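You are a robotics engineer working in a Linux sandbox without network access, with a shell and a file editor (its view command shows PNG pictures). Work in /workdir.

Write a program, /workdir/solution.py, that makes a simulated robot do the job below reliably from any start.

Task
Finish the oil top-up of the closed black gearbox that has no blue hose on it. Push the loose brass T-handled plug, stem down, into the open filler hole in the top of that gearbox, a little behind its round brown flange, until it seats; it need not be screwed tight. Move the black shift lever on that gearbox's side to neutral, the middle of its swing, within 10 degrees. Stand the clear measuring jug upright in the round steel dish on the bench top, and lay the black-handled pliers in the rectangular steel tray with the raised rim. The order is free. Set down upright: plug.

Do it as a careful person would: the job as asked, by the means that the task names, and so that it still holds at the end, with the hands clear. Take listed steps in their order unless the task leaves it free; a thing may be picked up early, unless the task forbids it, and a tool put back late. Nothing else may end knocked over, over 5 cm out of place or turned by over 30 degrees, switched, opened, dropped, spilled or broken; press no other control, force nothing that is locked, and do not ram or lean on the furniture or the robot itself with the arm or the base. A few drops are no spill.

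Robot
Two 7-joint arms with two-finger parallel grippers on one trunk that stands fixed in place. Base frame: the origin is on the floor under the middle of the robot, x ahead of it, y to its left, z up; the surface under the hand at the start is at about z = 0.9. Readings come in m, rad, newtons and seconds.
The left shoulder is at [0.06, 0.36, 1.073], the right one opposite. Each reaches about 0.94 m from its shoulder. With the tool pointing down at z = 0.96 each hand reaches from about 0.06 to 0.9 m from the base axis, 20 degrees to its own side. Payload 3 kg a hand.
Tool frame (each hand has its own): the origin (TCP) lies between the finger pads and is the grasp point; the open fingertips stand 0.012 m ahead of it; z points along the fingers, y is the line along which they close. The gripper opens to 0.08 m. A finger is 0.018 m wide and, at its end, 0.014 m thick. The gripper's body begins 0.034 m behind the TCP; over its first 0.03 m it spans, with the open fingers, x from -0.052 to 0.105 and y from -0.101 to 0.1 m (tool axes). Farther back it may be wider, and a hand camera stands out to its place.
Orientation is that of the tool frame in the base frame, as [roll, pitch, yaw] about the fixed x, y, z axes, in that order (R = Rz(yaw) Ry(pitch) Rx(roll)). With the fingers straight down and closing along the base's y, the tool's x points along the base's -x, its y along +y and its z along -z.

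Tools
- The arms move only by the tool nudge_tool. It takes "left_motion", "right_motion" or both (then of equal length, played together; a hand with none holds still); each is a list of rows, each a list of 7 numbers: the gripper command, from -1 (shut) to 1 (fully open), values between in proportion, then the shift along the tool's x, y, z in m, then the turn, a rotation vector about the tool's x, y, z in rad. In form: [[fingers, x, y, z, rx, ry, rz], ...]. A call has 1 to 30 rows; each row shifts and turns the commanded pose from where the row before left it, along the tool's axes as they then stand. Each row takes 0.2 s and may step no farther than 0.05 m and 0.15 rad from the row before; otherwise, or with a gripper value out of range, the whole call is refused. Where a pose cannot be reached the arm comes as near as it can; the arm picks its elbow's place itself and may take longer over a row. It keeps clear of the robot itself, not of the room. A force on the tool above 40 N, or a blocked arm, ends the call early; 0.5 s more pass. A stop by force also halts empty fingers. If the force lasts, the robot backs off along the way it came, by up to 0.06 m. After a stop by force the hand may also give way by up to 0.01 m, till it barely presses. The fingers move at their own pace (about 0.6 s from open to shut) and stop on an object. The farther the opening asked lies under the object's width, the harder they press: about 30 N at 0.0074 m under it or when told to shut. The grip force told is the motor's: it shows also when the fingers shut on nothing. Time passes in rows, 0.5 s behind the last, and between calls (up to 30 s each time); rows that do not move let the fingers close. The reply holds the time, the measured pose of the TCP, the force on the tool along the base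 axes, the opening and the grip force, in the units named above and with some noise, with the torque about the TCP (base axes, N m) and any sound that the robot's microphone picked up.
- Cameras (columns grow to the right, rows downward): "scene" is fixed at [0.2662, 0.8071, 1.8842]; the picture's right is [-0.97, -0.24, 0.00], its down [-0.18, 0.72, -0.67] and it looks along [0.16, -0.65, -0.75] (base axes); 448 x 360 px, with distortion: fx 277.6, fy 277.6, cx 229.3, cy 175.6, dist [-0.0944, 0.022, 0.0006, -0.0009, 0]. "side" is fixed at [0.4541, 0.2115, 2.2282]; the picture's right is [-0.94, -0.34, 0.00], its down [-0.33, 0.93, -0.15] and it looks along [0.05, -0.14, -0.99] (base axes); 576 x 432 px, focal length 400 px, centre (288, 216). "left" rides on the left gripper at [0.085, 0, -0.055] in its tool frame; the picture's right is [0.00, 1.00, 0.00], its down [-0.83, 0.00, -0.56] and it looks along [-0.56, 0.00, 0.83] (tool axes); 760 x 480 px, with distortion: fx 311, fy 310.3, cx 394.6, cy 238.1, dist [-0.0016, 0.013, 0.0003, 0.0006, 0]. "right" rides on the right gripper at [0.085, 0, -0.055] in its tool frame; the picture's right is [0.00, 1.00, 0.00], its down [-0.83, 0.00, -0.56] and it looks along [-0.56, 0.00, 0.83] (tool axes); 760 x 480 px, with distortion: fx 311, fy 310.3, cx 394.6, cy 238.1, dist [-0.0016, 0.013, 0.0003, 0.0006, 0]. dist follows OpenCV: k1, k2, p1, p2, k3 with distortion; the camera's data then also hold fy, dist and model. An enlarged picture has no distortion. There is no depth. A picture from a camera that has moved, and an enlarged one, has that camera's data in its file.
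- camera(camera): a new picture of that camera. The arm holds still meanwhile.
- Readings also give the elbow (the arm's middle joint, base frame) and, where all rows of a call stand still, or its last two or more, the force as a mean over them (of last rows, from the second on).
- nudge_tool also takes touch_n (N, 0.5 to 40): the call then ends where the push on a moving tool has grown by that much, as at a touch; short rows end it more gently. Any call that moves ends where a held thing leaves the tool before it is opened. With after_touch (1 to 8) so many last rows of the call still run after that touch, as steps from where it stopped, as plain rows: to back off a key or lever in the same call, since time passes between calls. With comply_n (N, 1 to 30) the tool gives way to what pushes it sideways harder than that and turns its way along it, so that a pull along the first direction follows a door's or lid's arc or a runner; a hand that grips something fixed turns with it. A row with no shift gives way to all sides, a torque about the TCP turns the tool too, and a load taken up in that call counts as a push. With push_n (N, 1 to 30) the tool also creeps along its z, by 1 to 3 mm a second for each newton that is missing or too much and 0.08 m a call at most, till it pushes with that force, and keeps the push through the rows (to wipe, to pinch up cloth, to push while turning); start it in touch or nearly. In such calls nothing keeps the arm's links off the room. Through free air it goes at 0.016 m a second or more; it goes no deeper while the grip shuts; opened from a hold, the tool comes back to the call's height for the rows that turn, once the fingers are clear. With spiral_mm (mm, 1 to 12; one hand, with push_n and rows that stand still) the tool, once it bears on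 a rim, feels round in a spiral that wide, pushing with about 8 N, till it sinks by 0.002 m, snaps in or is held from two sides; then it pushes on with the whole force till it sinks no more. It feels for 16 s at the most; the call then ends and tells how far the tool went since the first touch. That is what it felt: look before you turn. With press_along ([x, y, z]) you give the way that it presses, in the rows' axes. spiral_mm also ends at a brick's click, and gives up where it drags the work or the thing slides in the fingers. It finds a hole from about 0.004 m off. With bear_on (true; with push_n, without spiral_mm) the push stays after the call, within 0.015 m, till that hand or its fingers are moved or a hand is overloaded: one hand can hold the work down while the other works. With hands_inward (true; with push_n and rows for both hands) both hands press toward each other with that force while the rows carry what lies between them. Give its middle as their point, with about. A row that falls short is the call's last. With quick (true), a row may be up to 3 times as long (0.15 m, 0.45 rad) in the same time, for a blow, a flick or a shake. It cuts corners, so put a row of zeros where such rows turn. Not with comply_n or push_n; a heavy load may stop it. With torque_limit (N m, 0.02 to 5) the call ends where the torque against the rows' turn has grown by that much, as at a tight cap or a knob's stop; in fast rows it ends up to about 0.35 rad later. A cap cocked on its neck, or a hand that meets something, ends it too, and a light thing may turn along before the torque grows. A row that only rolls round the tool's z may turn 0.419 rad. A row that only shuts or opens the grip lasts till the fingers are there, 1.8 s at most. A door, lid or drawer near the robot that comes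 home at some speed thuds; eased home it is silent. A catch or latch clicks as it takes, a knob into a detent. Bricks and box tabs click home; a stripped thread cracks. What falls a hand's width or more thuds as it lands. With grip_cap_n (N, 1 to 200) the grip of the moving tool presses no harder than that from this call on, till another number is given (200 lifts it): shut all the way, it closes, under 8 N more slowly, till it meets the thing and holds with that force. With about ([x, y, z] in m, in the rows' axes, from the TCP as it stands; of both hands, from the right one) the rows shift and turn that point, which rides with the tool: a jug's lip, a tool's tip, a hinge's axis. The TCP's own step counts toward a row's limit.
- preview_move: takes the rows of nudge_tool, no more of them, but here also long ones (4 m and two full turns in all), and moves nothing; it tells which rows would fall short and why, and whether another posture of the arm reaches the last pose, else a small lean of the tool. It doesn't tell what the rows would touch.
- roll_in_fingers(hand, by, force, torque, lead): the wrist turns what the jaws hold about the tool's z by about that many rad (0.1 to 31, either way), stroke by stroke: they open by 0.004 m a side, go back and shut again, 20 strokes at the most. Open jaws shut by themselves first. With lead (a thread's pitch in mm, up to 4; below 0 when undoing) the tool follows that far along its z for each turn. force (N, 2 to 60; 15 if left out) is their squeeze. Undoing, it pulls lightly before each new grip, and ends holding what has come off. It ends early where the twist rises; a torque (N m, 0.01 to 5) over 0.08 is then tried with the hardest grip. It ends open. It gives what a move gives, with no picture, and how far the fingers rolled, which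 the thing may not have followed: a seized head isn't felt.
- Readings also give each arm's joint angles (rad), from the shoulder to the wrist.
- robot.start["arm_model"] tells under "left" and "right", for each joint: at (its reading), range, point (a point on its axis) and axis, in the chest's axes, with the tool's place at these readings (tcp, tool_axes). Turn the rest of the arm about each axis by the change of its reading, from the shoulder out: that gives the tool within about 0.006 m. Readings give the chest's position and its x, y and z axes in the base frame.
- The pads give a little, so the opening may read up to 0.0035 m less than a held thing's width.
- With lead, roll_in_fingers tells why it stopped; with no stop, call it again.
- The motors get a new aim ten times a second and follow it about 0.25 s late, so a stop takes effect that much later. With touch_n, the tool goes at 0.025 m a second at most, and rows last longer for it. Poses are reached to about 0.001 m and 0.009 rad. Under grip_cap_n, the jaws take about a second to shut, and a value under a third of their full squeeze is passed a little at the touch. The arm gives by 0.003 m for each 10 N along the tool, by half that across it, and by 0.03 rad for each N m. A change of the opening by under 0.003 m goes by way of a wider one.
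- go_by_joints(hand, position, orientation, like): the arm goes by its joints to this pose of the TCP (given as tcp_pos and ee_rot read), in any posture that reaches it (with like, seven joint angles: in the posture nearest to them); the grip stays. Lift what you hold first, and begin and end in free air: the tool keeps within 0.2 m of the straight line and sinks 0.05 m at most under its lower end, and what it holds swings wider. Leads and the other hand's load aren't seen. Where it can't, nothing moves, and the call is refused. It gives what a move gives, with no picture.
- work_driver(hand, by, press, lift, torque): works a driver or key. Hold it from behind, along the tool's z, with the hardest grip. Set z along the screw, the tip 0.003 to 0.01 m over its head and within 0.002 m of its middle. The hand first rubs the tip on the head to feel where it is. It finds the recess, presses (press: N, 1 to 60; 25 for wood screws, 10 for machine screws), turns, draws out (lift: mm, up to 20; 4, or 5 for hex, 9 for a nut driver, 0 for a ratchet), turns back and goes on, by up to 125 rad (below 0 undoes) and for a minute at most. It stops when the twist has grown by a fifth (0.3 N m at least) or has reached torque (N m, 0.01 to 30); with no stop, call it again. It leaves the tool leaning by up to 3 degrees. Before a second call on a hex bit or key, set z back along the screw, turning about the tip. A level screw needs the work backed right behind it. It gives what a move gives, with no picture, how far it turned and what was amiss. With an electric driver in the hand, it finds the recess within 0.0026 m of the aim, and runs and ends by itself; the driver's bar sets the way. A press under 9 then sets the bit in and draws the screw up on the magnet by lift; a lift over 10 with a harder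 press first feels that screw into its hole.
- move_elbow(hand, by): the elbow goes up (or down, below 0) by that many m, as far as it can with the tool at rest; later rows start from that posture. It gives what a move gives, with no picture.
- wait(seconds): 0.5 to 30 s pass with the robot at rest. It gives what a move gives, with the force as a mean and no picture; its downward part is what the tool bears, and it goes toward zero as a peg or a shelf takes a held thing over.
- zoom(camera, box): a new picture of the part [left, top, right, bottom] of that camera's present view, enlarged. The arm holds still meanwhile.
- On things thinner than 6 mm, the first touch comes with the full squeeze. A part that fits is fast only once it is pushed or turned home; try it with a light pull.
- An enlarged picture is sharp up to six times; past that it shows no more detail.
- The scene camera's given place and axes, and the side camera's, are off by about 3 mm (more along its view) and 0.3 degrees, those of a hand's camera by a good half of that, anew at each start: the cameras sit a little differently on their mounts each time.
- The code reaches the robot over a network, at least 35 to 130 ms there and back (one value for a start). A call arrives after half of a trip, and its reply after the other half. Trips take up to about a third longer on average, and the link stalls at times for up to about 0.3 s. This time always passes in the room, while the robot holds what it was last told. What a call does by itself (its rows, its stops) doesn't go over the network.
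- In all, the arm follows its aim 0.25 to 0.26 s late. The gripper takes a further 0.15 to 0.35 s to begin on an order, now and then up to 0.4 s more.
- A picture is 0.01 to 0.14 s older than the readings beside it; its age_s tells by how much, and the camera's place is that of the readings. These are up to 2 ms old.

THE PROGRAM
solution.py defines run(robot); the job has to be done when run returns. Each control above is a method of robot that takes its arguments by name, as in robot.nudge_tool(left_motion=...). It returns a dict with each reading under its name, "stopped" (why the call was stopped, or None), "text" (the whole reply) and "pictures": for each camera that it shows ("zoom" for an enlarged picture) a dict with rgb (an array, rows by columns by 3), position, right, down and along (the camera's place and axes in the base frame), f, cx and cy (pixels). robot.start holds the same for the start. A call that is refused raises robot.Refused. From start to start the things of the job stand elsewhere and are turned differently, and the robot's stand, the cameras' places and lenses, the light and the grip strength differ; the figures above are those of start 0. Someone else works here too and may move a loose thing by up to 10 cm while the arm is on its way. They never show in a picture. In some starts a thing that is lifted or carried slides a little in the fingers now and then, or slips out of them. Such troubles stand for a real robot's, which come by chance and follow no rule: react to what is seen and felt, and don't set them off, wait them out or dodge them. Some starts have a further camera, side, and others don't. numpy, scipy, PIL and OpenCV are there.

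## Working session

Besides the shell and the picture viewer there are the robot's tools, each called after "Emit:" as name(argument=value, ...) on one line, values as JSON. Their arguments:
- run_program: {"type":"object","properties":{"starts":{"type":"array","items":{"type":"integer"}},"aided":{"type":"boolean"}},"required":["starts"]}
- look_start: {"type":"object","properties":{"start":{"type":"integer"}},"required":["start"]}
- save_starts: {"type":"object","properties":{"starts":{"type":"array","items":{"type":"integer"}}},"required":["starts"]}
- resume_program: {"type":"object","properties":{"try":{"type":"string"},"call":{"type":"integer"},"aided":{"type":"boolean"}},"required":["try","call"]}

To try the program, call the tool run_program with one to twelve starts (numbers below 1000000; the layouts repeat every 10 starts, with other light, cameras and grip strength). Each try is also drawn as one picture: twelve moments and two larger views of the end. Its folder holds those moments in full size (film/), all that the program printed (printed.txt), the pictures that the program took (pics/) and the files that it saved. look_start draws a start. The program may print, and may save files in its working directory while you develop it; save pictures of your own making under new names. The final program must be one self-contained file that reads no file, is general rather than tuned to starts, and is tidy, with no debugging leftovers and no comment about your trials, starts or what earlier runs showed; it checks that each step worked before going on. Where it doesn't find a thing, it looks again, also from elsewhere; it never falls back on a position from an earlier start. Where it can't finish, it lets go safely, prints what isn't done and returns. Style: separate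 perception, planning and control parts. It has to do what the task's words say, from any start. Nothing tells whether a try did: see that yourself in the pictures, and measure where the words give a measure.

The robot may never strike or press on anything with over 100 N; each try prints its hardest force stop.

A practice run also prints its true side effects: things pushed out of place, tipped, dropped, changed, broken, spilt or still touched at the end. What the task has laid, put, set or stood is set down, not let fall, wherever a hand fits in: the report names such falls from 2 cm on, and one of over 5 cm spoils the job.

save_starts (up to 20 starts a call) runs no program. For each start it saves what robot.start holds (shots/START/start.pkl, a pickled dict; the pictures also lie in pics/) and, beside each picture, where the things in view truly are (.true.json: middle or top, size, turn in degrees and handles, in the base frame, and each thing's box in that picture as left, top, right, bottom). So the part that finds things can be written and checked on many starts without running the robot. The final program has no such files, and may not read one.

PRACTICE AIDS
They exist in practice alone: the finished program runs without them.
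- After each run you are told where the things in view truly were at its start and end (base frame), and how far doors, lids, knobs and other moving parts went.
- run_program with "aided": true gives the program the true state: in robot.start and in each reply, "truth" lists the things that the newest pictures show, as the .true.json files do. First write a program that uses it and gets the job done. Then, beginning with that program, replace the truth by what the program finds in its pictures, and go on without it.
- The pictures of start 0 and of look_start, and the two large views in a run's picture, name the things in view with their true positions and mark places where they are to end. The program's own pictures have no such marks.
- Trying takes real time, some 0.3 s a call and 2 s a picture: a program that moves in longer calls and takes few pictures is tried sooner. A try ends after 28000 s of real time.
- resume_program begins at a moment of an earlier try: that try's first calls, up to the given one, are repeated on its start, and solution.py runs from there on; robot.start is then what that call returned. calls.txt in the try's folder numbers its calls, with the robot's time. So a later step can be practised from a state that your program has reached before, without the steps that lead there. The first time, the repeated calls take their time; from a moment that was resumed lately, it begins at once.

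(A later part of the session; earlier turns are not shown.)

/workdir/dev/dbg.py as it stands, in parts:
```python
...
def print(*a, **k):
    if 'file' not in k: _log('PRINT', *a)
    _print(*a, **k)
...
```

```bash
cd /workdir && cat src/p3.py
```

```text
# ---------------------------------------------------------------- planning

SIDES = {"left": 1, "right": -1}
SHOULDER = np.array([0.06, 0.36, 1.073])
SHORTEST_REACH, LONGEST_REACH = 0.18, 0.705
WRIST_RANGE = (-3.25, 1.7)
TRAVEL_HEIGHT = BENCH + 0.22
MARGIN = 0.025
# Nothing is put down nearer to the robot than this, to keep it off the bench's edge.
NEAREST = 0.28
HOVER = {"plug": 0.06, "jug": 0.055, "pliers": 0.05}

# Balls (middle and radius, in the tool frame) that hold the hand, its camera and the wrist.
HAND_BALLS = np.array([*((0, y, z, 0.033) for y in (-0.07, -0.025, 0.025, 0.07) for z in (-0.066, -0.09)),
                       (-0.03, 0, -0.058, 0.024), (0.055, 0, -0.075, 0.015), (0.085, 0, -0.055, 0.026),
                       *((0, 0, z, 0.06) for z in (-0.15, -0.2, -0.25, -0.3))])
# Balls that hold a carried thing, in its own frame.
LOAD_BALLS = {
    "plug": np.array([(0, 0, 0.02, 0.024)]),
    "jug": np.array([(0, 0, 0.05, 0.055), (0, 0, 0.1, 0.065), (0.09, 0, 0.045, 0.02), (0.09, 0, 0.115, 0.025)]),
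    "pliers": np.array([(x, y, 0.007, 0.01) for x, y in ((-0.09, 0), (-0.04, 0), (0.02, -0.025), (0.02, 0.025),
                                                         (0.07, -0.025), (0.07, 0.025))]),
}

# The tool's pose in the thing's frame, the opening to come with, the least and greatest width that
# the fingers may meet, how much less good this grip is than the best one, and the cap on its force.
Grip = namedtuple("Grip", "tool opening narrowest widest cost squeeze", defaults=[200])
Plan = namedtuple("Plan", "cost hand grip goal")


def shoulder_of(hand):
    return SHOULDER * [1, SIDES[hand], 1]


def wrist_of(hand, tool):
    """The middle of the wrist, and the direction from the tool's axis to it."""
    flange = carry(tool, [0, 0, -0.207])
    inward = shoulder_of(hand) - flange
    inward -= tool[:3, 2] * (inward @ tool[:3, 2])
    inward /= np.linalg.norm(inward) + 1e-9
    return flange + 0.088 * inward, inward


def heading(hand, tool):
    """The tool's yaw, counted the way round that the last joint can turn, and about that joint's angle."""
    outward = tool[:3, 3] - shoulder_of(hand)
    bearing = math.atan2(outward[1], outward[0])
    yaw = math.atan2(-tool[0, 1], tool[1, 1])
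    joint = wrap(SIDES[hand] * (yaw - bearing) - np.mean(WRIST_RANGE)) + np.mean(WRIST_RANGE)
    return bearing + SIDES[hand] * joint, joint


def stretch(hand, tool):
    return np.linalg.norm(wrist_of(hand, tool)[0] - shoulder_of(hand))


def in_reach(hand, tool):
    return (SHORTEST_REACH < stretch(hand, tool) < LONGEST_REACH
            and WRIST_RANGE[0] < heading(hand, tool)[1] < WRIST_RANGE[1])


def between(hand, start, goal, step, swing):
    """Evenly spaced poses from start (left out) to goal, turning the way that the wrist can."""
    yaws = [heading(hand, pose)[0] for pose in (start, goal)]
    if gap(start, goal)[1] < 0.5:
        yaws[1] = yaws[0] + wrap(yaws[1] - yaws[0])
    first, last = (turn(-UP * yaw) @ pose[:3, :3] for yaw, pose in zip(yaws, (start, goal)))
    lean = Rotation.from_matrix(first.T @ last).as_rotvec()
    shift = goal[:3, 3] - start[:3, 3]
    count = max(1, math.ceil(np.linalg.norm(shift) / step),
                math.ceil((abs(yaws[1] - yaws[0]) + np.linalg.norm(lean)) / swing))
    return [make_pose(start[:3, 3] + part * shift,
                      turn(UP * np.interp(part, (0, 1), yaws)) @ first @ turn(part * lean))
            for part in np.arange(1, count + 1) / count]


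def carry_balls(pose, balls):
    return np.column_stack([carry(pose, balls[:, :3]), balls[:, 3]])


def finger_balls(opening):
    return np.array([(0, side * (opening / 2 + y), z, radius) for side in (-1, 1)
                     for y, z, radius in ((0.008, 0.002, 0.01), (0.014, -0.022, 0.014))])


def distance_to(world, names, balls):
    """The least distance from the balls to the named things."""
    least = 1.0
    for name in set(names) & set(world):
        local = carry(inverse(world[name]), balls[:, :3])
        for low, high in BOXES[name]:
            outside = np.maximum(np.subtract(low, local), np.subtract(local, high))
            depth = np.linalg.norm(np.maximum(outside, 0), axis=1) + np.minimum(outside.max(axis=1), 0)
            least = min(least, (depth - balls[:, 3]).min())
    return least


def clearance(world, hand, tool, opening, touching=(), load=None):
    """The room round the arm and its load. The fingers and the load may come to the things in touching."""
    wrist, inward = wrist_of(hand, tool)
    body = np.vstack([carry_balls(tool, HAND_BALLS), [*wrist, 0.075], [*(wrist + 0.1 * inward + 0.05 * UP), 0.07]])
    tips = finger_balls(opening) if load is None else np.vstack([finger_balls(opening), load])
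    others = set(world) - set(touching)
    return min(distance_to(world, others | set(touching) & {"gearbox"}, body), (body[:, 2] - body[:, 3]).min() - BENCH,
               distance_to(world, others, carry_balls(tool, tips)))


def route(world, hand, start, goal, opening, touching=(), load=None):
    """The shortest way up, across and down that keeps clear and in reach, or None."""
    def room(tool):
        return clearance(world, hand, tool, opening, touching, load)

    def lifted(pose, height, pull):
        return shifted(pose, [-pull, 0, max(height - pose[2, 3], 0)])

    def ends(pose):
        return pose, backed(pose, 0.09), shifted(pose, [-0.1, 0, 0.02])

    def length(way):
        legs = np.linalg.norm(np.diff([pose[:3, 3] for pose in way], axis=0), axis=1)
        return legs.sum() + 0.01 * np.count_nonzero(legs)

    needed = min(MARGIN, room(start) - 0.004, room(goal) - 0.004)
    lowest = max(start[2, 3], goal[2, 3])
    if load is None and np.linalg.norm(start[:2, 3] - goal[:2, 3]) > 0.13:
        lowest = max(lowest, TRAVEL_HEIGHT)
    heights = [lowest] + [height for height in BENCH + np.array([0.15, 0.22, 0.3, 0.38]) if height > lowest]
    ways = [[start, leave, lifted(leave, height, first), lifted(enter, height, second), enter, goal]
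            for leave in ends(start) for enter in ends(goal)
            for height in heights for first in (0, 0.05, 0.12) for second in (0, 0.05, 0.12)]
    if min(start[2, 3], goal[2, 3]) > TRAVEL_HEIGHT:
        ways.append([start, goal])
    for way in sorted(ways, key=length):
        tools = (tool for a, b in zip(way, way[1:]) for tool in between(hand, a, b, 0.02, 0.15))
        if all(SHORTEST_REACH - 0.01 < stretch(hand, tool) < LONGEST_REACH + 0.01 and room(tool) >= needed
               for tool in tools):
            return [pose for before, pose in zip(way, way[1:]) if max(gap(before, pose)) > 1e-4]
    return None


def pose_cost(world, hand, tool, hover, opening, touching):
    """How awkward it is to come to this pose from the one that hovers over it: infinite where it cannot be done."""
    if not (in_reach(hand, tool) and in_reach(hand, hover)):
        return math.inf
    room = min(clearance(world, hand, pose, opening, touching) for pose in (tool, hover))
    if room < 0:
        return math.inf
    farthest = carry(tool, HAND_BALLS[:, :3])[:, 0].max()
    return (3 * max(0.0, 1 - room / MARGIN) ** 2 + 0.1 * (heading(hand, tool)[1] - np.mean(WRIST_RANGE)) ** 2
            + 10 * max(0.0, stretch(hand, hover) - 0.62) + 30 * max(0.0, 0.23 - stretch(hand, tool))
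            + 3 * farthest - 2 * SIDES[hand] * tool[1, 3])


def high_stop(world, hand, tool, opening, touching):
    """The farthest pose straight behind the tool's from which to look, as far as reach and room allow."""
    for distance in (0.11, 0.09, 0.07):
        stop = backed(tool, distance)
        if in_reach(hand, stop) and clearance(world, hand, stop, opening, touching) > 0.005:
            return stop
    return backed(tool, 0.055)


def without(world, name):
    return {other: pose for other, pose in world.items() if other != name}


def touchable(world, name):
    """A thing and what it may rest on."""
    if name == "pliers":
        return [name, "tray"]
    place = middle_of(name, world[name])
    return [name] + {0: [], DISH_FLOOR: ["dish"], HOLE_FLOOR: ["gearbox"]}[round(floor_under(world, place) - BENCH, 4)]


def is_upright(pose):
    return tilt_of(pose) < 0.4


def is_propped(name, pose):
    """Whether these are the pliers, lying on something raised."""
    return name == "pliers" and middle_of(name, pose)[2] > BENCH + 0.013


def is_covered(world, name):
    """Whether this is the jug, with a part of it under the gearbox's flange or casing."""
    if name != "jug" or "gearbox" not in world:
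        return False
    x, y, _ = (carry(inverse(world["gearbox"]) @ world[name], JUG_EDGES[:, :3]) - FLANGE_MIDDLE).T
    return bool(((x > -0.008) & (np.abs(y) < FLANGE_RADIUS + 0.03)).any())


def rim_room(world, tool, opening):
    """How far the closing fingertips stay from the tray's rim."""
    swept = np.array([(x, y, 0.008, 0.004) for x in (-0.005, 0.005)
                      for y in np.linspace(-1, 1, 9) * (opening / 2 + 0.01)])
    return distance_to(world, ["tray"], carry_balls(tool, swept))


def grip_pose(world, name, grip):
    """The tool's pose for a grip. Pliers are taken from straight above, propped ones deeper if no rim is near."""
    tool = world[name] @ grip.tool
    if name != "pliers":
        return tool
    tool = tool_down(carry(tool, [0, 0, 0.008]) + UP * 0.008, math.atan2(-tool[1, 0], -tool[0, 0]))
    deeper = backed(tool, -np.clip(tool[2, 3] - BENCH - 0.016, 0, 0.004))
    return deeper if rim_room(world, deeper, grip.opening) > 0.005 else tool


def rests_squarely(world, name):
    """Whether a thing rests on a flat floor without leaning on anything, so that its height is known."""
    tilts = [tilt_of(rest) for rest in PLUG_RESTS] if name == "plug" else [0.0]
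    return "gearbox" not in touchable(world, name) and any(abs(tilt_of(world[name]) - tilt) < 0.04 for tilt in tilts)


def firm_grips(name):
    """The ways to take an upright thing: the jug by its wall, the pliers by a handle, the plug by its bar."""
    flips = (0, math.pi)
    if name == "jug":
        wall = make_pose([JUG_RIM - 0.002, 0, JUG_HEIGHT - 0.023], turn([0, 0.08, 0]))
        return [Grip(standing(0, 0, side * angle, 0) @ wall @ tool_down([0, 0, 0], math.pi / 2 + flip),
                     0.05, 0.0015, 0.009, abs(angle - 1.5))
                for side in (-1, 1) for angle in (1.0, 1.25, 1.5, 1.75, 2.0) for flip in flips]
    if name == "pliers":
        return [Grip(tool_down([*handle[1:3].mean(axis=0), 0.014], math.atan2(*(handle[2] - handle[1])[::-1]) + flip),
                     0.024, 0.004, 0.015, 0) for handle in PLIERS_HANDLES for flip in flips]
    return [Grip(tool_down([0, 0, BAR_HEIGHT - 0.0015], flip, lean), 0.036, 0.003, 0.012, 4 * abs(lean))
            for flip in flips for lean in (-0.2, 0, 0.2)]


def handle_grips():
    """The ways to take the jug by the bend of its handle, from above or from outside, with the camera above it."""
    return [Grip(tool_down(JUG_BEND, flip, lean), 0.04, 0.012, 0.028, 1 + abs(lean))
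            for flip, leans in ((0, (0, 0.3, 0.6, 0.9, 1.2)), (math.pi, (0, -0.3))) for lean in leans]


def bar_end_grips(pose):
    """The ways to take a lying plug lightly by the two ends of its bar, if that is level."""
    if abs(pose[2, 0]) > 0.3:
        return []
    place = carry(pose, [0, 0, BAR_HEIGHT]) + UP * 0.008
    return [Grip(inverse(pose) @ tool_down(place, yaw_of(pose) + side * math.pi / 2, lean), 0.06, 0.036, 0.048,
                 4 * abs(lean), squeeze=4) for side in (-1, 1) for lean in (-0.45, -0.25, 0, 0.25)]


def loose_grips(pose):
    """The ways to take the plug anyhow, best square to its bar."""
    place = middle_of("plug", pose) + UP * 0.006
    tools = [(tool_down(place, yaw_of(pose) + yaw, lean), 2 * abs(lean) + 1.5 * abs(math.sin(2 * yaw)))
             for yaw in np.arange(16) * math.pi / 8 for lean in (-0.35, 0, 0.35, 0.7, 1.0)]
    return [Grip(inverse(pose) @ tool, 0.06, 0.003, 0.05, cost) for tool, cost in tools]


def goals_for(name, world):
    """The poses in which a thing may end, each with how much less good it is than the best."""
    if name == "plug":
        return [(world["gearbox"] @ standing(0, 0, yaw, HOLE_FLOOR), 0) for yaw in np.arange(12) * math.pi / 6]
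    if name == "pliers":
        return [(world["tray"] @ standing(0, aside, flip + yaw, 0.002) @ standing(0.01, 0, 0, 0),
                 2 * abs(yaw) + 12 * abs(aside))
                for flip in (0, math.pi) for yaw, aside in ((0, 0), (-0.25, 0), (0.25, 0), (0, -0.03), (0, 0.03))]
    x, y = world["dish"][:2, 3]
    return [(standing(x, y, math.pi + yaw, BENCH + DISH_FLOOR), max(0.0, abs(yaw) - 0.6) ** 2)
            for yaw in np.arange(-12, 12) * math.pi / 12]


def goal_plans(world, name, hand, grip, start, goals):
    """The ways to put down a thing that this hand holds by this grip, coming from start; the best first."""
    plans = []
    others = without(world, name)
    for goal, cost in goals:
        tool = goal @ grip.tool
        touching = touchable({**others, name: goal}, name) if name == "plug" else []
        cost += pose_cost(others, hand, tool, raised(tool, HOVER[name]), grip.opening, touching)
        cost += 0.3 * abs(heading(hand, tool)[0] - heading(hand, start)[0])
        if name == "jug":
            cost += 4 * max(0.0, 1 - distance_to(world, ["gearbox"], carry_balls(goal, LOAD_BALLS[name])) / MARGIN)
        plans.append(Plan(cost, hand, grip, goal))
    return sorted((plan for plan in plans if plan.cost < math.inf), key=lambda plan: plan.cost)


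def grip_options(world, name, grips, failed):
    """Cost, hand and grip of each way to get at a thing. Those near a failed one, or the tray's rim, cost more."""
    options = []
    for hand in SIDES:
        for grip in grips:
            tool = grip_pose(world, name, grip)
            cost = grip.cost + pose_cost(world, hand, tool, backed(tool, HOVER[name]), grip.opening,
                                         touchable(world, name))
            cost += 10 * max(0.0, 1 - rim_room(world, tool, grip.opening) / MARGIN) ** 2 if name == "pliers" else 0
            cost += sum(6 if angle < 0.15 else 3 for distance, angle in map(partial(gap, tool), failed)
                        if distance < 0.012)
            if cost < math.inf:
                options.append((cost, hand, grip))
    return options


def whole_plans(world, name, options, goals):
    """The ways to take a thing and bring it to one of the goals, the best first."""
    plans = [end._replace(cost=cost + end.cost) for cost, hand, grip in options
             for end in goal_plans(world, name, hand, grip, world[name] @ grip.tool, goals)[:1]]
    return sorted(plans, key=lambda plan: plan.cost)


def plans_to_goal(world, name, failed):
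    if is_covered(world, name) or not (name == "pliers" or is_upright(world[name])):
        return []
    return whole_plans(world, name, grip_options(world, name, firm_grips(name), failed), goals_for(name, world))


def plans_to_stand(world, name, failed):
    """The ways to stand the plug up where it lies on the bench."""
    pose = world[name]
    grips = bar_end_grips(pose) if not is_upright(pose) and touchable(world, name) == [name] else []
    return whole_plans(world, name, grip_options(world, name, grips, failed), [(pose, 0)])


def plans_to_put_aside(world, name, failed, home):
    """The ways to bring the plug to a free place near its home, from where it can be taken on to its goal."""
    pose, others = world[name], without(world, name)
    middle = middle_of(name, pose)
    options = grip_options(world, name, loose_grips(pose), failed)
    places = [home[:2, 3] + (x, y) for x in np.arange(-3, 2) * 0.04 for y in np.arange(-10, 11) * 0.04]
    for place in sorted(places, key=lambda place: np.linalg.norm(place - home[:2, 3])):
        upright = standing(*place, yaw_of(pose))
        if place[0] < NEAREST or distance_to(others, others, carry_balls(upright, LOAD_BALLS[name])) < 0.04:
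            continue
        goal = shifted(pose, [*(place - middle[:2]), BENCH - floor_under(world, middle)])
        plans = whole_plans(world, name, options, [(goal, 0)])
        if plans and plans_to_goal({**others, name: upright}, name, []):
            return plans
    return []


def plans_to_draw_out(world, name, failed):
    """The ways to slide the jug straight to a near, free place, from where it can be taken on to its goal."""
    pose, others = world[name], without(world, name)
    if not is_upright(pose) or touchable(world, name) != [name]:
        return []
    options = grip_options(world, name, firm_grips(name) + handle_grips(), failed)
    for way, angle in product((0.04, 0.07, 0.1, 0.13), (0, -0.5, 0.5, -1.0, 1.0)):
        steps = [shifted(pose, turn(UP * angle) @ [-part, 0, 0]) for part in np.linspace(0, way, 8)]
        rooms = np.array([[distance_to(others, [other], carry_balls(step, LOAD_BALLS[name])) for other in others]
                          for step in steps])
        if steps[-1][0, 3] < NEAREST or rooms[-1].min() < MARGIN or (rooms < np.minimum(rooms[0], 0.01)).any():
            continue
        free = [(cost, hand, grip) for cost, hand, grip in options
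                if all(clearance(others, hand, step @ grip.tool, grip.opening) >= 0 for step in steps)]
        if free and plans_to_goal({**others, name: steps[-1]}, name, []):
            return whole_plans(world, name, free, [(steps[-1], 0)])
    return []


def is_done(name, world):
    """Whether a thing is seen where the job wants it."""
    pose = inverse(world[DESTINATIONS[name]]) @ world[name]
    if name == "pliers":
        corners = carry(pose, [(-0.1, -0.005, 0), (0.08, -0.03, 0), (0.08, 0.03, 0)])
        return bool((np.abs(corners[:, :2]) < np.divide(TRAY_FLOOR, 2) + 0.003).all()) and tilt_of(pose) < 0.25
    if name == "jug":
        return np.linalg.norm(pose[:2, 3]) < 0.018 and tilt_of(pose) < 0.1
    return np.linalg.norm(pose[:3, 3] - UP * HOLE_FLOOR) < 0.009 and tilt_of(pose) < 0.25
```

```bash
cd /workdir && sed -n 1,290p src/p4.py
```

```text
# ---------------------------------------------------------------- control

# Places of the left hand (mirrored for the right) and its lean, from which the bench is searched.
# A hand waits at the first, or at the last while the other hand works on its side.
LOOKOUTS = [((0.31, 0.27, 1.37), 0.1), ((0.47, 0.2, 1.37), 0.0), ((0.25, 0.14, 1.3), 0.15), ((0.42, 0.46, 1.33), 0.1)]
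LOW_STOP = {"plug": 0.035, "jug": 0.045, "pliers": 0.035}
# How far above its planned place a thing may touch down and still be inside its vessel.
REST_SLACK = {"jug": 0.021, "pliers": 0.06}
ATTEMPTS = 8


class Setback(Exception):
    """Something did not go as planned; the step has to begin again."""


class Arm:
    """One arm with its gripper and camera."""

    def __init__(self, robot, hand):
        self.robot, self.hand = robot, hand
        self.read(robot.start)
        self.aim, self.asked_opening = self.pose, 0.08
        self.lens = robot.start["pictures"][hand]
        axes = np.column_stack([self.lens[axis] for axis in ("right", "down", "along")])
        self.mount = inverse(self.pose) @ make_pose(self.lens["position"], axes)

    def call(self, control, **arguments):
        try:
            return getattr(self.robot, control)(**arguments)
        except self.robot.Refused as refusal:
            raise Setback(f"refused: {refusal}") from refusal

    def read(self, reply):
        axes = Rotation.from_euler("xyz", reply[self.hand + "_ee_rot"]).as_matrix()
        self.pose = make_pose(reply[self.hand + "_tcp_pos"], axes)
        self.opening = float(reply[self.hand + "_gripper_width"])

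    def rows(self, poses):
        fingers = float(np.clip(self.asked_opening / 0.04 - 1, -1, 1))
        steps = (inverse(a) @ b for a, b in zip(poses, poses[1:]))
        return [[fingers, *step[:3, 3].tolist(), *Rotation.from_matrix(step[:3, :3]).as_rotvec().tolist()]
                for step in steps]

    def send(self, rows, **options):
        reply = self.call("nudge_tool", **{self.hand + "_motion": rows}, **options)
        self.read(reply)
        if reply["stopped"]:
            self.aim = self.pose
        return reply["stopped"]

    def move(self, goal, step=0.04, swing=0.12, **options):
        """Go straight to a pose. With touch_n, tell whether the hand touched something on the way."""
        rows = self.rows([self.aim] + between(self.hand, self.aim, goal, step, swing))
        for first in range(0, len(rows), 30):
            stopped = self.send(rows[first:first + 30], **options)
            if stopped and "touch_n" in options:
                return True
            if stopped:
                raise Setback(stopped)
        distance, angle = gap(self.pose, goal)
        self.aim = goal if distance < 0.006 and angle < 0.04 else self.pose
        if distance > 0.03 or angle > 0.2:
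            raise Setback(f"the {self.hand} arm fell short")
        return False

    def trim(self, goal, within=0.001):
        """Take out what is left between the measured pose and the goal."""
        for _ in range(4):
            distance, angle = gap(self.pose, goal)
            if distance < within and angle < 0.01:
                break
            self.aim = self.pose
            self.move(goal, 0.01)
        if gap(self.pose, goal)[0] > 0.004:
            raise Setback(f"the {self.hand} arm fell short")
        self.aim = goal

    def feel_down(self, goal):
        """Go down to a pose and a little beyond, gently at the end. Tell whether the hand touched something."""
        return self.move(raised(goal, 0.012), 0.005, touch_n=3) or self.move(raised(goal, -0.012), 0.002, touch_n=3)

    def stay(self, rows=1, **options):
        return self.send(self.rows([self.aim] * (rows + 1)), **options)

    def press(self, **options):
        stopped = self.stay(5, **options)
        self.aim = self.pose
        return stopped

    def set_fingers(self, opening, squeeze=200):
        self.asked_opening = opening
        self.stay(grip_cap_n=squeeze)

    def can_follow(self, goals):
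        """Whether the arm can go through these poses, by the robot's own preview."""
        poses = [self.aim]
        for goal in goals:
            poses += between(self.hand, poses[-1], goal, 0.5, 1.0)
        reply = self.call("preview_move", **{self.hand + "_motion": self.rows(poses)})
        return "every row is in reach" in reply["text"]

    def pixel_of(self, place):
        """Where the camera has a place in its picture, and how far ahead of it that is."""
        x, y, depth = carry(inverse(self.pose @ self.mount), place)
        depth = max(depth, 0.03)
        return np.array([self.lens["cx"], self.lens["cy"]]) + self.lens["f"] * np.array([x, y]) / depth, depth

    def look(self, place=None, radius=None):
        """A new view: the whole picture, or enlarged to that radius round a place."""
        if place is not None:
            pixel, depth = self.pixel_of(place)
            size = np.array(self.lens["rgb"].shape[1::-1])
            half = size / size[1] * max(radius * self.lens["f"] / depth, size[1] / 12)
            if half[1] < 0.45 * size[1]:
                pixel = np.clip(pixel, half, size - half)
                box = [int(side) for side in (*(pixel - half), *(pixel + half))]
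                return View(self.call("zoom", camera=self.hand, box=box)["pictures"]["zoom"], self.pose, self.opening)
        return View(self.call("camera", camera=self.hand)["pictures"][self.hand], self.pose, self.opening)

    def look_at(self, name, pose, extra=0.015):
        return self.look(middle_of(name, pose), SHAPES[name].radius + extra)


# A thing in a hand: the arm, the thing's name, the plan, the tool's pose when it closed, and how high to carry it.
Load = namedtuple("Load", "arm name plan origin hover")


class Job:
    """The steps of the job, and what is known of the things on the bench."""

    def __init__(self, robot):
        self.arms = {hand: Arm(robot, hand) for hand in SIDES}
        self.world = {}
        self.homes = {}
        self.last_seen = {}
        self.misses = {name: [] for name in SHAPES}
        self.failed_grips = []
        self.load = None
        self.held = None

    # ---- moving about

    def travel(self, arm, goal, touching=()):
        """Go round what is in the way, slowly when carrying something."""
        carrying = self.load is not None and self.load.arm is arm
        world, balls = self.world, None
        if carrying:
            world, balls = without(world, self.load.name), carry_balls(self.held, LOAD_BALLS[self.load.name])
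        way = route(world, arm.hand, arm.aim, goal, max(arm.opening, arm.asked_opening), touching, balls)
        if way is None:
            raise Setback(f"no free way for the {arm.hand} hand")
        for pose in way:
            if carrying:
                arm.move(pose, 0.022, 0.1)
                self.check_hold()
            else:
                arm.move(pose, 0.04, 0.13)

    def go_to_lookout(self, arm, number=0):
        place, lean = LOOKOUTS[number]
        goal = tool_down(np.multiply(place, [1, SIDES[arm.hand], 1]), 0, lean)
        if max(gap(arm.aim, goal)) > 0.02:
            self.travel(arm, goal)

    def work_with(self, hand, place):
        """The arm of this hand, once the other is out of its way to this place."""
        for arm in self.arms.values():
            if arm.hand != hand:
                self.go_to_lookout(arm, -1 if SIDES[arm.hand] * place[1] > 0.05 else 0)
        return self.arms[hand]

    # ---- looking

    def look_out(self, number):
        """Both hands' views from one of the lookouts."""
        for arm in sorted(self.arms.values(), key=lambda arm: SIDES[arm.hand] * arm.pose[1, 3]):
            self.go_to_lookout(arm, number)
            if arm.opening < 0.07:
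                arm.set_fingers(0.08)
        return [arm.look() for arm in self.arms.values()]

    def search(self, names):
        """Look over the bench, from one lookout after another, till the named things are clearly seen."""
        views, fits = [], {name: [] for name in names if name not in self.world}
        for number in range(len(LOOKOUTS)):
            unsure = [name for name in fits if not any(is_sure(name, found) for found in fits[name])]
            if not unsure:
                return
            views = self.look_out(number) + views[:2]
            for name in unsure:
                fits[name] += [self.look_closer(name, guess, views[:2])
                               for guess in likely_places(name, views, self.world, self.last_seen.get(name))]
                self.note(name, fits[name])

    def look_closer(self, name, guess, views, reach=0.015):
        """The fit near a likely place, enlarged by the camera that has it best in view.

        It counts for less far from the last known place. Each miss at its place halves its lead over the least score.
        """
        def in_view(view):
            spots = middle_of(name, guess) + np.insert(arc(SHAPES[name].radius)[::6], 2, 0, axis=1)
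            return sample(view.free, view.project(spots)[None]).mean() - 0.3 * np.linalg.norm(spots[0] - view.eye)

        arm, _ = max(zip(self.arms.values(), views), key=lambda pair: in_view(pair[1]))
        pose, score = find_near(name, arm.look_at(name, guess, reach + 0.005), self.world, guess, reach)
        if way_gone(name, pose, self.last_seen.get(name, pose)) > 0.2 and name != "plug":
            score *= 0.87
        misses = sum(way_gone(name, pose, missed) < 0.03 for missed in self.misses[name])
        return Fit(pose, score - max(0.0, score - SHAPES[name].least_score) * (1 - 0.5 ** misses))

    def note(self, name, fits):
        """Note a thing's pose by the best of the fits. False if none is good enough."""
        good = [found for found in fits if found.score >= SHAPES[name].least_score]
        if good:
            self.world[name] = best_of(good).pose
        return bool(good)

    def miss(self, name, complaint="no {} where expected"):
        """Forget a thing's place, and trust that place less from now on."""
        self.misses[name].append(self.world.pop(name))
        raise Setback(complaint.format(name))

    def follow(self, name, view, reach=0.12):
        """Note a thing's pose anew from one view. Where the thing is expected, a poorer fit will do."""
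        if not self.note(name, [find_near(name, view, self.world, self.world[name], reach, trust=1.4)]):
            self.miss(name)

    def need(self, *names):
        """Look for whatever is not known, and make sure that the named things are."""
        self.search(THINGS)
        for name in names:
            if name not in self.world:
                raise Setback(f"no {name} found")

    def has_stayed(self, name):
        """False if a thing that was put in its vessel, or the vessel, is now clearly seen elsewhere."""
        views = self.look_out(0)
        for thing in (DESTINATIONS[name], name):
            found = self.look_closer(thing, self.world[thing], views, 0.11)
            if is_sure(thing, found) and way_gone(thing, self.world[thing], found.pose) > 0.02:
                self.world[thing] = found.pose
        return is_done(name, self.world)

    # ---- taking

    def choose(self, name, planner):
        """The planner's best plan for a thing that the arm's joints allow, or None. The other arm has made way."""
        for plan in planner(self.world, name, self.failed_grips)[:8]:
            take, put = grip_pose(self.world, name, plan.grip), plan.goal @ plan.grip.tool
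            stops = [backed(take, HOVER[name]), take, backed(take, HOVER[name]), raised(put, HOVER[name]), put]
            arm = self.work_with(plan.hand, self.world[name][:3, 3])
            first = high_stop(self.world, plan.hand, take, plan.grip.opening, touchable(self.world, name))
            way = route(self.world, plan.hand, arm.aim, first, max(arm.opening, plan.grip.opening))
            if way is not None and arm.can_follow(stops):
                return plan
        return None

    def come_down(self, arm, name, grip):
        """Lower the open fingers round a thing, looking at each stop. False if it has moved or the way is blocked."""
        planned = self.world[name]
        arm.asked_opening = grip.opening
        tool = grip_pose(self.world, name, grip)
        self.travel(arm, high_stop(self.world, arm.hand, tool, grip.opening, touchable(self.world, name)))
        views = [arm.look_at(name, planned, 0.1)]
        self.follow(name, views[0])
        if way_gone(name, planned, self.world[name]) > 0.02 or gap(planned, self.world[name])[1] > 0.3:
            return False
        arm.move(backed(grip_pose(self.world, name, grip), LOW_STOP[name]), 0.02)
        views.append(arm.look_at(name, self.world[name]))
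        pose = fit_resting(name, views, self.world[name], rests_squarely(self.world, name)).pose
        tool = grip_pose({**self.world, name: pose}, name, grip)
        if is_at(name, views[-1], pose):
            self.world[name] = pose
            arm.trim(backed(tool, LOW_STOP[name]), 0.0015)
            arm.move(tool, 0.003, touch_n=3)
            if gap(arm.pose, tool)[0] < 0.006 and is_at(name, arm.look_at(name, pose), pose):
                return True
        self.failed_grips.append(tool)
        arm.move(backed(arm.aim, HOVER[name] - gap(arm.aim, tool)[0]), 0.012)
        return False

    def close_on(self, arm, name, plan):
        """Shut the fingers on a thing. They level the pliers, but propped ones may hang low and are carried higher."""
        arm.set_fingers(0, plan.grip.squeeze)
        if arm.opening > plan.grip.widest - 0.002:
            arm.stay(5)
        if not plan.grip.narrowest < arm.opening < plan.grip.widest:
            self.failed_grips.append(arm.aim)
            raise Setback(f"the fingers did not close on the {name}")
```

```bash
cd /workdir && sed -n 290,560p src/p4.py; cat dev/under.py dev/only_jug.py dev/short.py
```

```text
            raise Setback(f"the fingers did not close on the {name}")
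        self.load = Load(arm, name, plan, arm.pose, HOVER[name] + 0.035 * is_propped(name, self.world[name]))
        self.held = inverse(plan.grip.tool) if name == "pliers" else inverse(arm.pose) @ self.world[name]
        self.homes.setdefault(name, self.world[name])

    def take(self, name, *planners):
        """Close a hand on a thing by the first planner that finds a way, anew whenever the approach fails.

        Give that planner.
        """
        for _ in range(ATTEMPTS):
            for planner in planners:
                plan = self.choose(name, planner)
                if plan is not None:
                    break
            else:
                self.miss(name, "no way to take the {}")
            arm, tool = self.arms[plan.hand], grip_pose(self.world, name, plan.grip)
            try:
                arrived = self.come_down(arm, name, plan.grip)
            except Setback:
                self.failed_grips.append(tool)
                raise
            if arrived:
                self.close_on(arm, name, plan)
                return planner
        raise Setback(f"the fingers do not get round the {name}")

    def take_for_goal(self, name):
        """Take a thing by a grip that leads to its goal; if need be, first stand it up or bring it within reach."""
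        for _ in range(ATTEMPTS):
            aside = partial(plans_to_put_aside, home=self.homes.get(name, self.world[name]))
            remedies = {"plug": {plans_to_stand: self.stand_plug_up, aside: self.put_aside},
                        "jug": {plans_to_draw_out: self.draw_out}}.get(name, {})
            planner = self.take(name, plans_to_goal, *remedies)
            if planner is plans_to_goal:
                return
            remedies[planner]()
        raise Setback(f"the {name} does not come to stand within reach")

    def lift(self):
        arm = self.load.arm
        arm.move(backed(arm.aim, self.load.hover), 0.012)
        self.check_hold()

    def check_hold(self):
        arm, name, plan = self.load[:3]
        self.last_seen[name] = arm.pose @ self.held
        if arm.opening < plan.grip.narrowest:
            self.load = None
            raise Setback(f"the {name} slipped out of the fingers")

    # ---- putting down

    def goal_tool(self):
        """The tool's pose at which the held thing is at its goal."""
        arm, name, plan = self.load[:3]
        grip = plan.grip._replace(tool=inverse(self.held))
        plans = goal_plans(self.world, name, arm.hand, grip, arm.aim, goals_for(name, self.world))
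        for tool in (plan.goal @ grip.tool for plan in plans[:8]):
            if arm.can_follow([raised(tool, self.load.hover), tool]):
                return tool
        raise Setback(f"the {DESTINATIONS[name]} is out of reach with the {name} held this way")

    def set_down(self, tool):
        """Carry the held thing to about this pose of the tool, and lower it till it touches."""
        arm = self.load.arm
        self.travel(arm, raised(tool, self.load.hover), list(DESTINATIONS.values()))
        arm.feel_down(tool)
        self.release()

    def release(self):
        """Open the fingers, draw them back and look where the thing has come to rest. Give that view."""
        arm, name, plan = self.load[:3]
        tool, self.world[name], self.load = arm.aim, arm.pose @ self.held, None
        arm.set_fingers(plan.grip.opening)
        arm.move(backed(tool, LOW_STOP[name]), 0.012)
        arm.move(high_stop(self.world, arm.hand, tool, arm.opening, [name]))
        view = arm.look_at(name, self.world[name], 0.04)
        with suppress(Setback):
            self.follow(name, view, 0.04)
        self.need(name)
        return view

    def leave_at_goal(self):
        name = self.load.name
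        view = self.release()
        if name != "plug":
            self.follow(DESTINATIONS[name], view, 0.03)
        if not is_done(name, self.world):
            raise Setback(f"the {name} did not stay at the goal")

    def let_go(self):
        """After a setback: put a held thing back where it was taken, or else straight down, and free the hands."""
        with suppress(Setback):
            if self.load:
                self.check_hold()
                self.failed_grips.append(self.load.origin)
                self.set_down(self.load.origin)
        if self.load:
            arm = self.load.arm
            with suppress(Setback):
                arm.move(raised(arm.aim, BENCH - arm.aim[2, 3]), 0.005, touch_n=3)
            with suppress(Setback):
                self.release()
        for arm in self.arms.values():
            if arm.aim[2, 3] < LOOKOUTS[0][0][2] - 0.1 or not arm.asked_opening:
                with suppress(Setback):
                    arm.set_fingers(max(arm.asked_opening, arm.opening + 0.015, 0.025))
                    arm.move(backed(arm.aim, 0.045), 0.005, touch_n=8)

    # ---- the steps

    def shift_lever(self):
        """Close the fingers on the lever from both sides, which swings it upright into neutral."""
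        self.need("gearbox")
        arm = self.work_with("right", carry(self.world["gearbox"], LEVER_SHAFT))
        arm.asked_opening = 0.07
        for _ in range(ATTEMPTS):
            gearbox = self.world["gearbox"]
            self.travel(arm, gearbox @ tool_down(LEVER_SHAFT + [0, -0.05, 0.1], math.pi / 2))
            lever, angle = lever_pose(arm.look(carry(gearbox, LEVER_SHAFT + UP * 0.015), 0.045), gearbox)
            if lever.score < SHAPES["lever"].least_score:
                self.miss("gearbox")
            if abs(angle) < math.radians(5):
                return
            shaft = make_pose(lever.pose[:3, 3], gearbox[:3, :3])
            tool = shaft @ tool_down([0, -0.002, 0.029], math.pi / 2)
            arm.move(raised(tool, 0.035), 0.02)
            arm.trim(raised(tool, 0.03))
            if not arm.move(tool, 0.005, touch_n=5):
                for opening in (0.04, 0.025, 0.0):
                    arm.set_fingers(opening, 15)
                arm.set_fingers(0.07)
            arm.move(raised(arm.aim, 0.05), 0.02)
        raise Setback("the shift lever does not go to neutral")

    def hover_over(self, vessel):
        """Carry the held thing to above its vessel, following that if it has moved. Give the tool's goal."""
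        arm, hover = self.load.arm, self.load.hover
        tool = self.goal_tool()
        for _ in range(ATTEMPTS):
            self.travel(arm, raised(tool, hover))
            self.follow(vessel, arm.look())
            planned, tool = tool, self.goal_tool()
            distance, angle = gap(planned, tool)
            if distance < 0.015 and angle < 0.1:
                arm.trim(raised(tool, hover), 0.003)
                return tool
        raise Setback(f"no steady sight of the {vessel}")

    def move_into(self, name):
        """Stand the jug in the dish, or lay the pliers in the tray."""
        vessel = DESTINATIONS[name]
        self.need(vessel, name)
        self.take_for_goal(name)
        arm = self.load.arm
        self.lift()
        tool = self.hover_over(vessel)
        touched = arm.feel_down(tool)
        self.check_hold()
        if not touched or arm.pose[2, 3] > tool[2, 3] + REST_SLACK[name]:
            self.lift()
            raise Setback(f"the {name} did not come to rest in the {vessel}")
        self.leave_at_goal()

    def draw_out(self):
        """Slide the held jug, barely lifted, to the planned place or till it meets something, and leave it there."""
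        arm, name, plan, origin = self.load[:4]
        goal = shifted(origin, (plan.goal - self.world[name])[:3, 3] * [1, 1, 0])
        if any(arm.move(pose, 0.005, touch_n=5) for pose in (raised(origin, 0.002), raised(goal, 0.002), goal)):
            self.failed_grips.append(origin)
        self.release()

    def put_aside(self):
        self.lift()
        self.set_down(self.load.plan.goal @ self.load.plan.grip.tool)

    def stand_plug_up(self):
        """Lift the plug, held lightly by the ends of its bar, so that it swings stem down, and stand it there."""
        arm = self.load.arm
        arm.move(raised(arm.aim, 0.036), 0.004)
        arm.stay(4, grip_cap_n=1)
        self.check_hold()
        lying = arm.pose @ self.held
        hanging = hanging_pose(arm.look_at("plug", lying, 0.02), lying)
        arm.move(raised(arm.aim, -0.03), 0.003, touch_n=1.5)
        foot = -BAR_HEIGHT * hanging[:3, 2]
        arm.move(shifted(arm.aim, [foot[0], foot[1], -0.001]), 0.002)
        bar = carry(arm.pose @ self.held, UP * BAR_HEIGHT)
        self.held = inverse(arm.pose) @ standing(*bar[:2], yaw_of(lying))
        self.release()

    def find_filler(self, arm):
        """Measure the filler hole from two heights, by the camera that also sees the held plug."""
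        views = []
        for height in (HOVER["plug"], 0.03):
            self.travel(arm, raised(self.goal_tool(), height), ["gearbox"] if views else [])
            views.append(arm.look_at("filler", self.world["gearbox"]))
            self.check_hold()
            if not self.note("gearbox", [filler_pose(views, self.world["gearbox"])]):
                self.miss("gearbox")

    def is_fast(self, arm):
        """Try the held plug with a light pull. If it holds, press it home once more."""
        arm.press(push_n=1)
        fast = arm.move(raised(arm.aim, 0.005), 0.001, touch_n=4)
        if fast:
            arm.press(push_n=12)
            arm.press(push_n=1)
        self.check_hold()
        return fast

    def push_in(self, arm):
        """Push the held plug down into the hole; if it rests on the ring, feel round for the hole."""
        self.held = plug_in_hand(arm.look_at("plug", arm.pose @ self.held, 0.005), arm.pose, self.held)
        seated = self.goal_tool()
        self.travel(arm, raised(seated, 0.025), ["gearbox"])
        if not arm.move(raised(seated, 0.012), 0.005, touch_n=4):
            arm.trim(raised(seated, 0.01), 0.0007)
        for feeling in ({}, {"spiral_mm": 4}):
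            if arm.move(raised(seated, -0.01), 0.002, touch_n=4):
                arm.press(push_n=12, **feeling)
                if self.is_fast(arm):
                    return
        raise Setback("the plug did not go into the filler hole")

    def seat_plug(self):
        self.need("gearbox", "plug")
        self.take_for_goal("plug")
        arm = self.load.arm
        if not (is_done("plug", self.world) and self.is_fast(arm)):
            self.lift()
            self.find_filler(arm)
            self.push_in(arm)
        self.leave_at_goal()

    def attempt(self, thing, step):
        """Carry out a step, beginning again after each setback. Tell whether it is done."""
        for _ in range(ATTEMPTS):
            try:
                step()
                return True
            except Setback as setback:
                print(f"{thing}: {setback}")
                self.let_go()
                self.world.pop(thing, None)
        return False


def run(robot):
    job = Job(robot)
    steps = {
        "gearbox": (job.shift_lever, "the shift lever is not in neutral"),
        "jug": (partial(job.move_into, "jug"), "the jug does not stand in the dish"),
        "pliers": (partial(job.move_into, "pliers"), "the pliers do not lie in the tray"),
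        "plug": (job.seat_plug, "the plug is not seated in the filler hole"),
    }
    done = {thing: job.attempt(thing, step) for thing, (step, _) in steps.items()}
    for thing in ("jug", "pliers"):
        with suppress(Setback):
            if done[thing] and not job.has_stayed(thing):
                done[thing] = job.attempt(thing, steps[thing][0])
    for arm in job.arms.values():
        with suppress(Setback):
            job.go_to_lookout(arm)
    for thing, (_, complaint) in steps.items():
        if not done[thing]:
            print("Not done:", complaint)
# dev: slide the jug under the flange at random poses, and practise taking it from there
def run(robot):
    try:
        job = Job(_Robot(robot)); rng = np.random.default_rng(int(1e4 * robot.start['left_tcp_pos'][0]) + 3)
        for k in range(3):
            try:
                job.need('gearbox', 'dish', 'jug', 'plug'); o = without(job.world, 'jug')
                want = 'handle' if rng.random() < .7 else 'wall'
                for _ in range(3000):
                    P = o['gearbox'] @ standing(rng.uniform(-0.2, -0.135), rng.uniform(-0.17, 0.03), rng.uniform(-np.pi, np.pi), 0)
                    B = np.vstack([np.column_stack([JUG_EDGES[:, :3], np.zeros(len(JUG_EDGES))]), LOAD_BALLS['jug'][2:] * [1, 1, 1, .5]])
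                    if distance_to(o, o, carry_balls(P, B)) < 0.004: continue
                    w = {**o, 'jug': P}
                    if not is_covered(w, 'jug'): continue
                    pl = _pdo(w, 'jug', [])
                    if not pl or (pl[0].grip.opening == .04) != (want == 'handle'): continue
                    first = lambda w, n, f, G=pl[0].goal: whole_plans(w, n, grip_options(w, n, firm_grips(n), f), [(G, 0)])
                    if first(job.world, 'jug', []): break
                job.take('jug', first); job.put_aside()
                job.take('jug', lambda w, n, f: [p._replace(goal=P) for p in pl]); job.draw_out()
            except Setback as e:
                print('setup', e); job.let_go()
            job.world.pop('jug', None); job.failed_grips.clear(); job.misses['jug'].clear(); job.look_out(0)
            t = _tposes(_T); rel = t['jug'][:2, 3] - t['gearbox'][:2, 3]; _log('LIES', k, _T['measuring jug'])
            ok = job.attempt("jug", partial(job.move_into, "jug"))
            print('round', k, want, rel.round(3), round(np.degrees(yaw_of(t['jug']))), ok)
            if not ok: break
    except Exception: _log(_tb.format_exc()); _print(_tb.format_exc()[-600:])
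_pdo = plans_to_draw_out
_wrapf('is_at', lambda r, t, name, view, pose: _log('is_at', r, view.n, _ps(name, pose)))
_do = Job.draw_out
def _dro(s):
    L = s.load; _log('DRAW', L.arm.hand, 'handle' if L.plan.grip.opening == .04 else 'wall', 'cost', L.plan.grip.cost, 'w', L.arm.opening, 'to', L.plan.goal[:2, 3], 'from', s.world['jug'][:2, 3]); _do(s); _log('DRAWN', _T.get('measuring jug'))
Job.draw_out = _dro
def run(robot):
    try:
        job = Job(_Robot(robot))
        print(job.attempt("jug", partial(job.move_into, "jug")))
    except Exception: _log(_tb.format_exc()); _print(_tb.format_exc()[-600:])
ATTEMPTS = 4
```

View /workdir/start0/pics/000_scene.png

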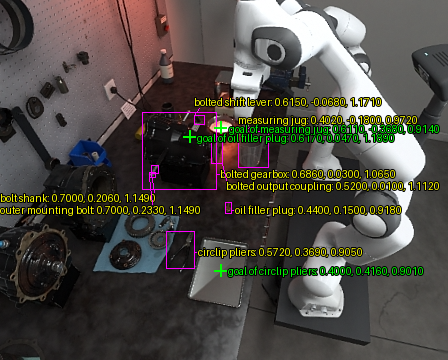

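```bash
cd /workdir && grep -l "meet the other arm" runs/*/log.txt; ls runs | tail -30; ls runs/045_start18; cat dev/dbg.py; python - <<'E'
import json,glob
for s in range(10):
    f=glob.glob(f'shots/{s}/pics/*scene*.true.json')
    if not f: continue
    t=json.load(open(f[0]))
    print(s, json.dumps(t)[:1500] if s==0 else '')
E
```

```text
runs/015_start20/log.txt
runs/044_start8/log.txt
runs/045_start18/log.txt
038_start126
038_start127
038_start128
038_start129
039_start130
039_start131
039_start132
039_start133
039_start134
039_start135
039_start136
039_start137
039_start138
039_start139
039_start140
039_start141
040_start137
041_start3
042_start137
043_start137
044_start0
044_start3
044_start4
044_start7
044_start8
044_start9
045_start12
045_start15
045_start17
045_start18
calls.txt
film
film.png
log.txt
pics
printed.txt
solution.py
views.pkl

# ======== debug tail
import time as _time, pickle as _pickle, traceback as _tb
np.set_printoptions(precision=4, suppress=True, linewidth=200)
_T = {}; _S = {'t': 0, 'n': 0}; _V = []
def _log(*a):
    with open('log.txt', 'a') as f: print(f"[{_S['n']:3d} {_S['t']:5.1f}]", *a, file=f)
def _tposes(d):
    o = {}
    if 'bolted shift lever' in d: p = d['bolted shift lever']['pivot']; o['gearbox'] = o['filler'] = standing(p[0] + .006, p[1] + .1005, 0)
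    if 'centre' in d.get('bolted gearbox', {}): p = d['bolted gearbox']['centre']; o['gearbox'] = o['filler'] = standing(p[0] - .069, p[1] + .0165, 0)
    if 'measuring jug' in d: t = d['measuring jug']; a = np.radians(t['yaw']); o['jug'] = standing(t['centre'][0] - .0145 * np.cos(a), t['centre'][1] - .0145 * np.sin(a), a, t['foot_top_z'][0])
    if 'top' in d.get('parts dish', {}): o['dish'] = standing(*d['parts dish']['top'][:2], 0)
    if 'top' in d.get('drying tray', {}): t = d['drying tray']; o['tray'] = standing(*t['top'][:2], np.radians(t['yaw']))
    if 'circlip pliers' in d: t = d['circlip pliers']; o['pliers'] = standing(*t['centre'][:2], np.radians(t['yaw']), t['foot_top_z'][0] + .002) @ inverse(standing(.572, .369, -np.pi / 2)) @ standing(0.5585, 0.378, np.radians(83.6))
    if 'oil filler plug' in d: t = d['oil filler plug']; o['plug'] = standing(*t['centre'][:2], np.radians(t['yaw']), t['foot_top_z'][0])
    return o
def _ps(name, P):
    s = f"{name} ({P[0,3]:.4f},{P[1,3]:.4f},{P[2,3]:.4f}) y{np.degrees(yaw_of(P)):.0f} t{np.degrees(tilt_of(P)):.0f}"
    T = _tposes(_T).get(name)
    if T is not None: s += f" err{np.round(1e3*(P[:3,3]-T[:3,3]),1)} {np.degrees(wrap(yaw_of(P)-yaw_of(T), np.pi if name in('tray','plug') else 2*np.pi)):.0f}"
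    return s
class _Robot:
    def __init__(s, r):
        s._r = r; s.Refused = r.Refused; s.start = dict(r.start)
        if 'left_tcp_pos' not in s.start or 'left' not in s.start.get('pictures', {}) or 'right' not in s.start['pictures']:
            s.start = dict(r.wait(seconds=0.5)); s.start['pictures'] = {h: r.camera(camera=h)['pictures'][h] for h in SIDES}
        s._note(s.start)
    def _note(s, r):
        for x in r.get('truth') or []: _T.setdefault(x['name'], {}).update(x)
        _S['t'] = r.get('t', _S['t'])
    def __getattr__(s, k):
        f = getattr(s._r, k)
        def g(**a):
            r = f(**a); _S['n'] += 1; s._note(r)
            if k == 'nudge_tool':
                h = 'left' if 'left_motion' in a else 'right'; o = {x: y for x, y in a.items() if 'motion' not in x}
                hs = [l for l in r['text'].split('\n') if 'heard' in l or 'short' in l or 'felt' in l or 'spiral' in l]
                _log('   mv', h[0], len(a[h + '_motion']), o or '', np.array(r[h + '_tcp_pos']), 'w', r[h + '_gripper_width'], 'j7', r[h + '_joint angles'][6], ('STOP ' + (r['stopped'][:110] if 'as was asked' not in r['stopped'] else 'touch')) if r['stopped'] else '', str(hs)[:250] if hs else '')
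            if k == 'preview_move' and r['text'] != 'every row is in reach': _log('preview', r['text'][:400].replace('\n', ' | '))
            return r
        return g
def _wrapf(name, after):
    f = globals()[name]
    def g(*a, **k):
        t = _time.process_time(); r = f(*a, **k); after(r, _time.process_time() - t, *a, **k); return r
    globals()[name] = g
_look = Arm.look
def _lk(s, *a):
    v = _look(s, *a); v.n = _S['n']
    ok, j = cv2.imencode('.png', v.rgb)
    with open('views.pkl', 'ab') as f: _pickle.dump(dict(n=v.n, hand=s.hand, png=j, f=v.f, cx=v.middle[0], cy=v.middle[1], position=v.eye, right=v.axes[0], down=v.axes[1], along=v.axes[2], tool=s.pose, opening=s.opening, free=np.packbits(v.free > .5), truth=_pickle.loads(_pickle.dumps(_T)), world=dict(_S['job'].world), held=_S['job'].held), f)
    return v
Arm.look = _lk
_ji = Job.__init__
def _init(s, r): _S['job'] = s; _ji(s, r)
Job.__init__ = _init
_S['deep'] = 0
_sg = sightings
def sightings(name, views, *a):
    _S['deep'] += 1; t = _time.process_time(); r = _sg(name, views, *a); _S['deep'] -= 1
    _log('sight', len(views), [round(x.score, 2) for x in r[:5]], _ps(name, r[0].pose) if r else name, f'{_time.process_time()-t:.1f}s'); return r
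_wrapf('fit', lambda r, t, name, views, *a, **k: _S['deep'] or _log('  fit', [v.n for v in views], f'{r.score:.2f}', _ps(name, r.pose)))
_wrapf('lever_pose', lambda r, t, *a: _log('lever', f'{r[0].score:.2f}', round(np.degrees(r[1]), 1), 'true', _T.get('bolted shift lever', {}).get('now')))
_wrapf('plug_in_hand', lambda r, t, v, tool, held: _log('held', 'same' if gap(r, held)[1] < 1e-6 else 'SLID', _ps('plug', tool @ r), np.round(1e3 * held[:3, 3], 1), '->', np.round(1e3 * r[:3, 3], 1), 'true tilt', _T.get('oil filler plug', {}).get('tilt')))
_wrapf('hanging_pose', lambda r, t, *a: _log('hanging', _ps('plug', r)))
for _n in ('plans_to_goal', 'plans_to_stand', 'plans_to_put_aside', 'plans_to_draw_out'): _wrapf(_n, lambda r, t, w, name, *a, _n=_n, **k: (a and a[0] is not _S['job'].failed_grips) or _log(_n, name, len(r), [(p.hand[0], round(float(p.cost), 2), int(np.degrees(heading(p.hand, w[name] @ p.grip.tool)[0]))) for p in r[:4]], f'{t:.1f}s'))
_print = print
def print(*a, **k):
    if 'file' not in k: _log('PRINT', *a)
    _print(*a, **k)
_run = run
def run(robot):
    try: _run(_Robot(robot))
    except Exception: _log(_tb.format_exc()); _print(_tb.format_exc()[-600:])
_pi = Job.is_fast
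def _probe(s, arm):
    P = arm.pose @ s.held; r = _pi(s, arm); _log('CAL', r, arm.hand, _ps('plug', P), 'vs hole', np.round(1e3 * (P[:3, 3] - s.world['gearbox'][:3, 3] - UP * HOLE_FLOOR), 1)); return r
Job.is_fast = _probe
0 {"time_s": 0.0, "things": [{"name": "oil filler plug", "centre": [0.44, 0.15, 0.918], "size": [0.044, 0.023, 0.037], "yaw": -90.0, "tilt": 0, "foot_top_z": [0.9, 0.937], "box": [225, 202, 231, 213]}, {"name": "bolted gearbox", "centre": [0.686, 0.03, 1.065], "size": [0.311, 0.296, 0.33], "yaw": 90.0, "tilt": 0, "foot_top_z": [0.9, 1.23], "box": [142, 112, 216, 189]}, {"name": "bolted shift lever", "centre": [0.615, -0.068, 1.171], "handles": [[0.626, -0.074, 1.189]], "moves": "turns", "axis": [0.0, 1.0, 0.0], "pivot": [0.611, -0.054, 1.166], "now": 31.9, "shut_open": [-32.0, 32.0], "box": [194, 115, 204, 124]}, {"name": "measuring jug", "centre": [0.402, -0.18, 0.972], "size": [0.173, 0.12, 0.145], "yaw": -129.0, "tilt": 0, "foot_top_z": [0.9, 1.045], "handles": [[0.351, -0.242, 0.98]], "box": [238, 131, 268, 167]}, {"name": "parts dish", "top": [0.611, -0.368, 0.914], "size": [0.094, 0.094], "yaw": -177.0}, {"name": "circlip pliers", "centre": [0.572, 0.369, 0.905], "size": [0.18, 0.054, 0.014], "yaw": -90.0, "tilt": 0, "foot_top_z": [0.898, 0.912], "box": [166, 231, 194, 268]}, {"name": "drying tray", "top": [0.4, 0.416, 0.901], "size": [0.22, 0.16], "yaw": 94.0}, {"name": "inner mounting bolt", "centre": [0.7, -0.157, 1.148], "handles": [[0.7, -0.158, 1.148]], "moves": "turns", "axis": [0.0, 1.0, 0.0], "pivot": [0.7, -0.088, 1.148], "now": 0.0, "shut_open": [0.0, 14283.0]}, {"name": "bolted output coupling", "centre": [0.52, 0.01, 1.112], "moves": "turns", "axis": [1.0, 0.
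1 
2 
3 
4 
5 
6 
7 
8 
9 
```

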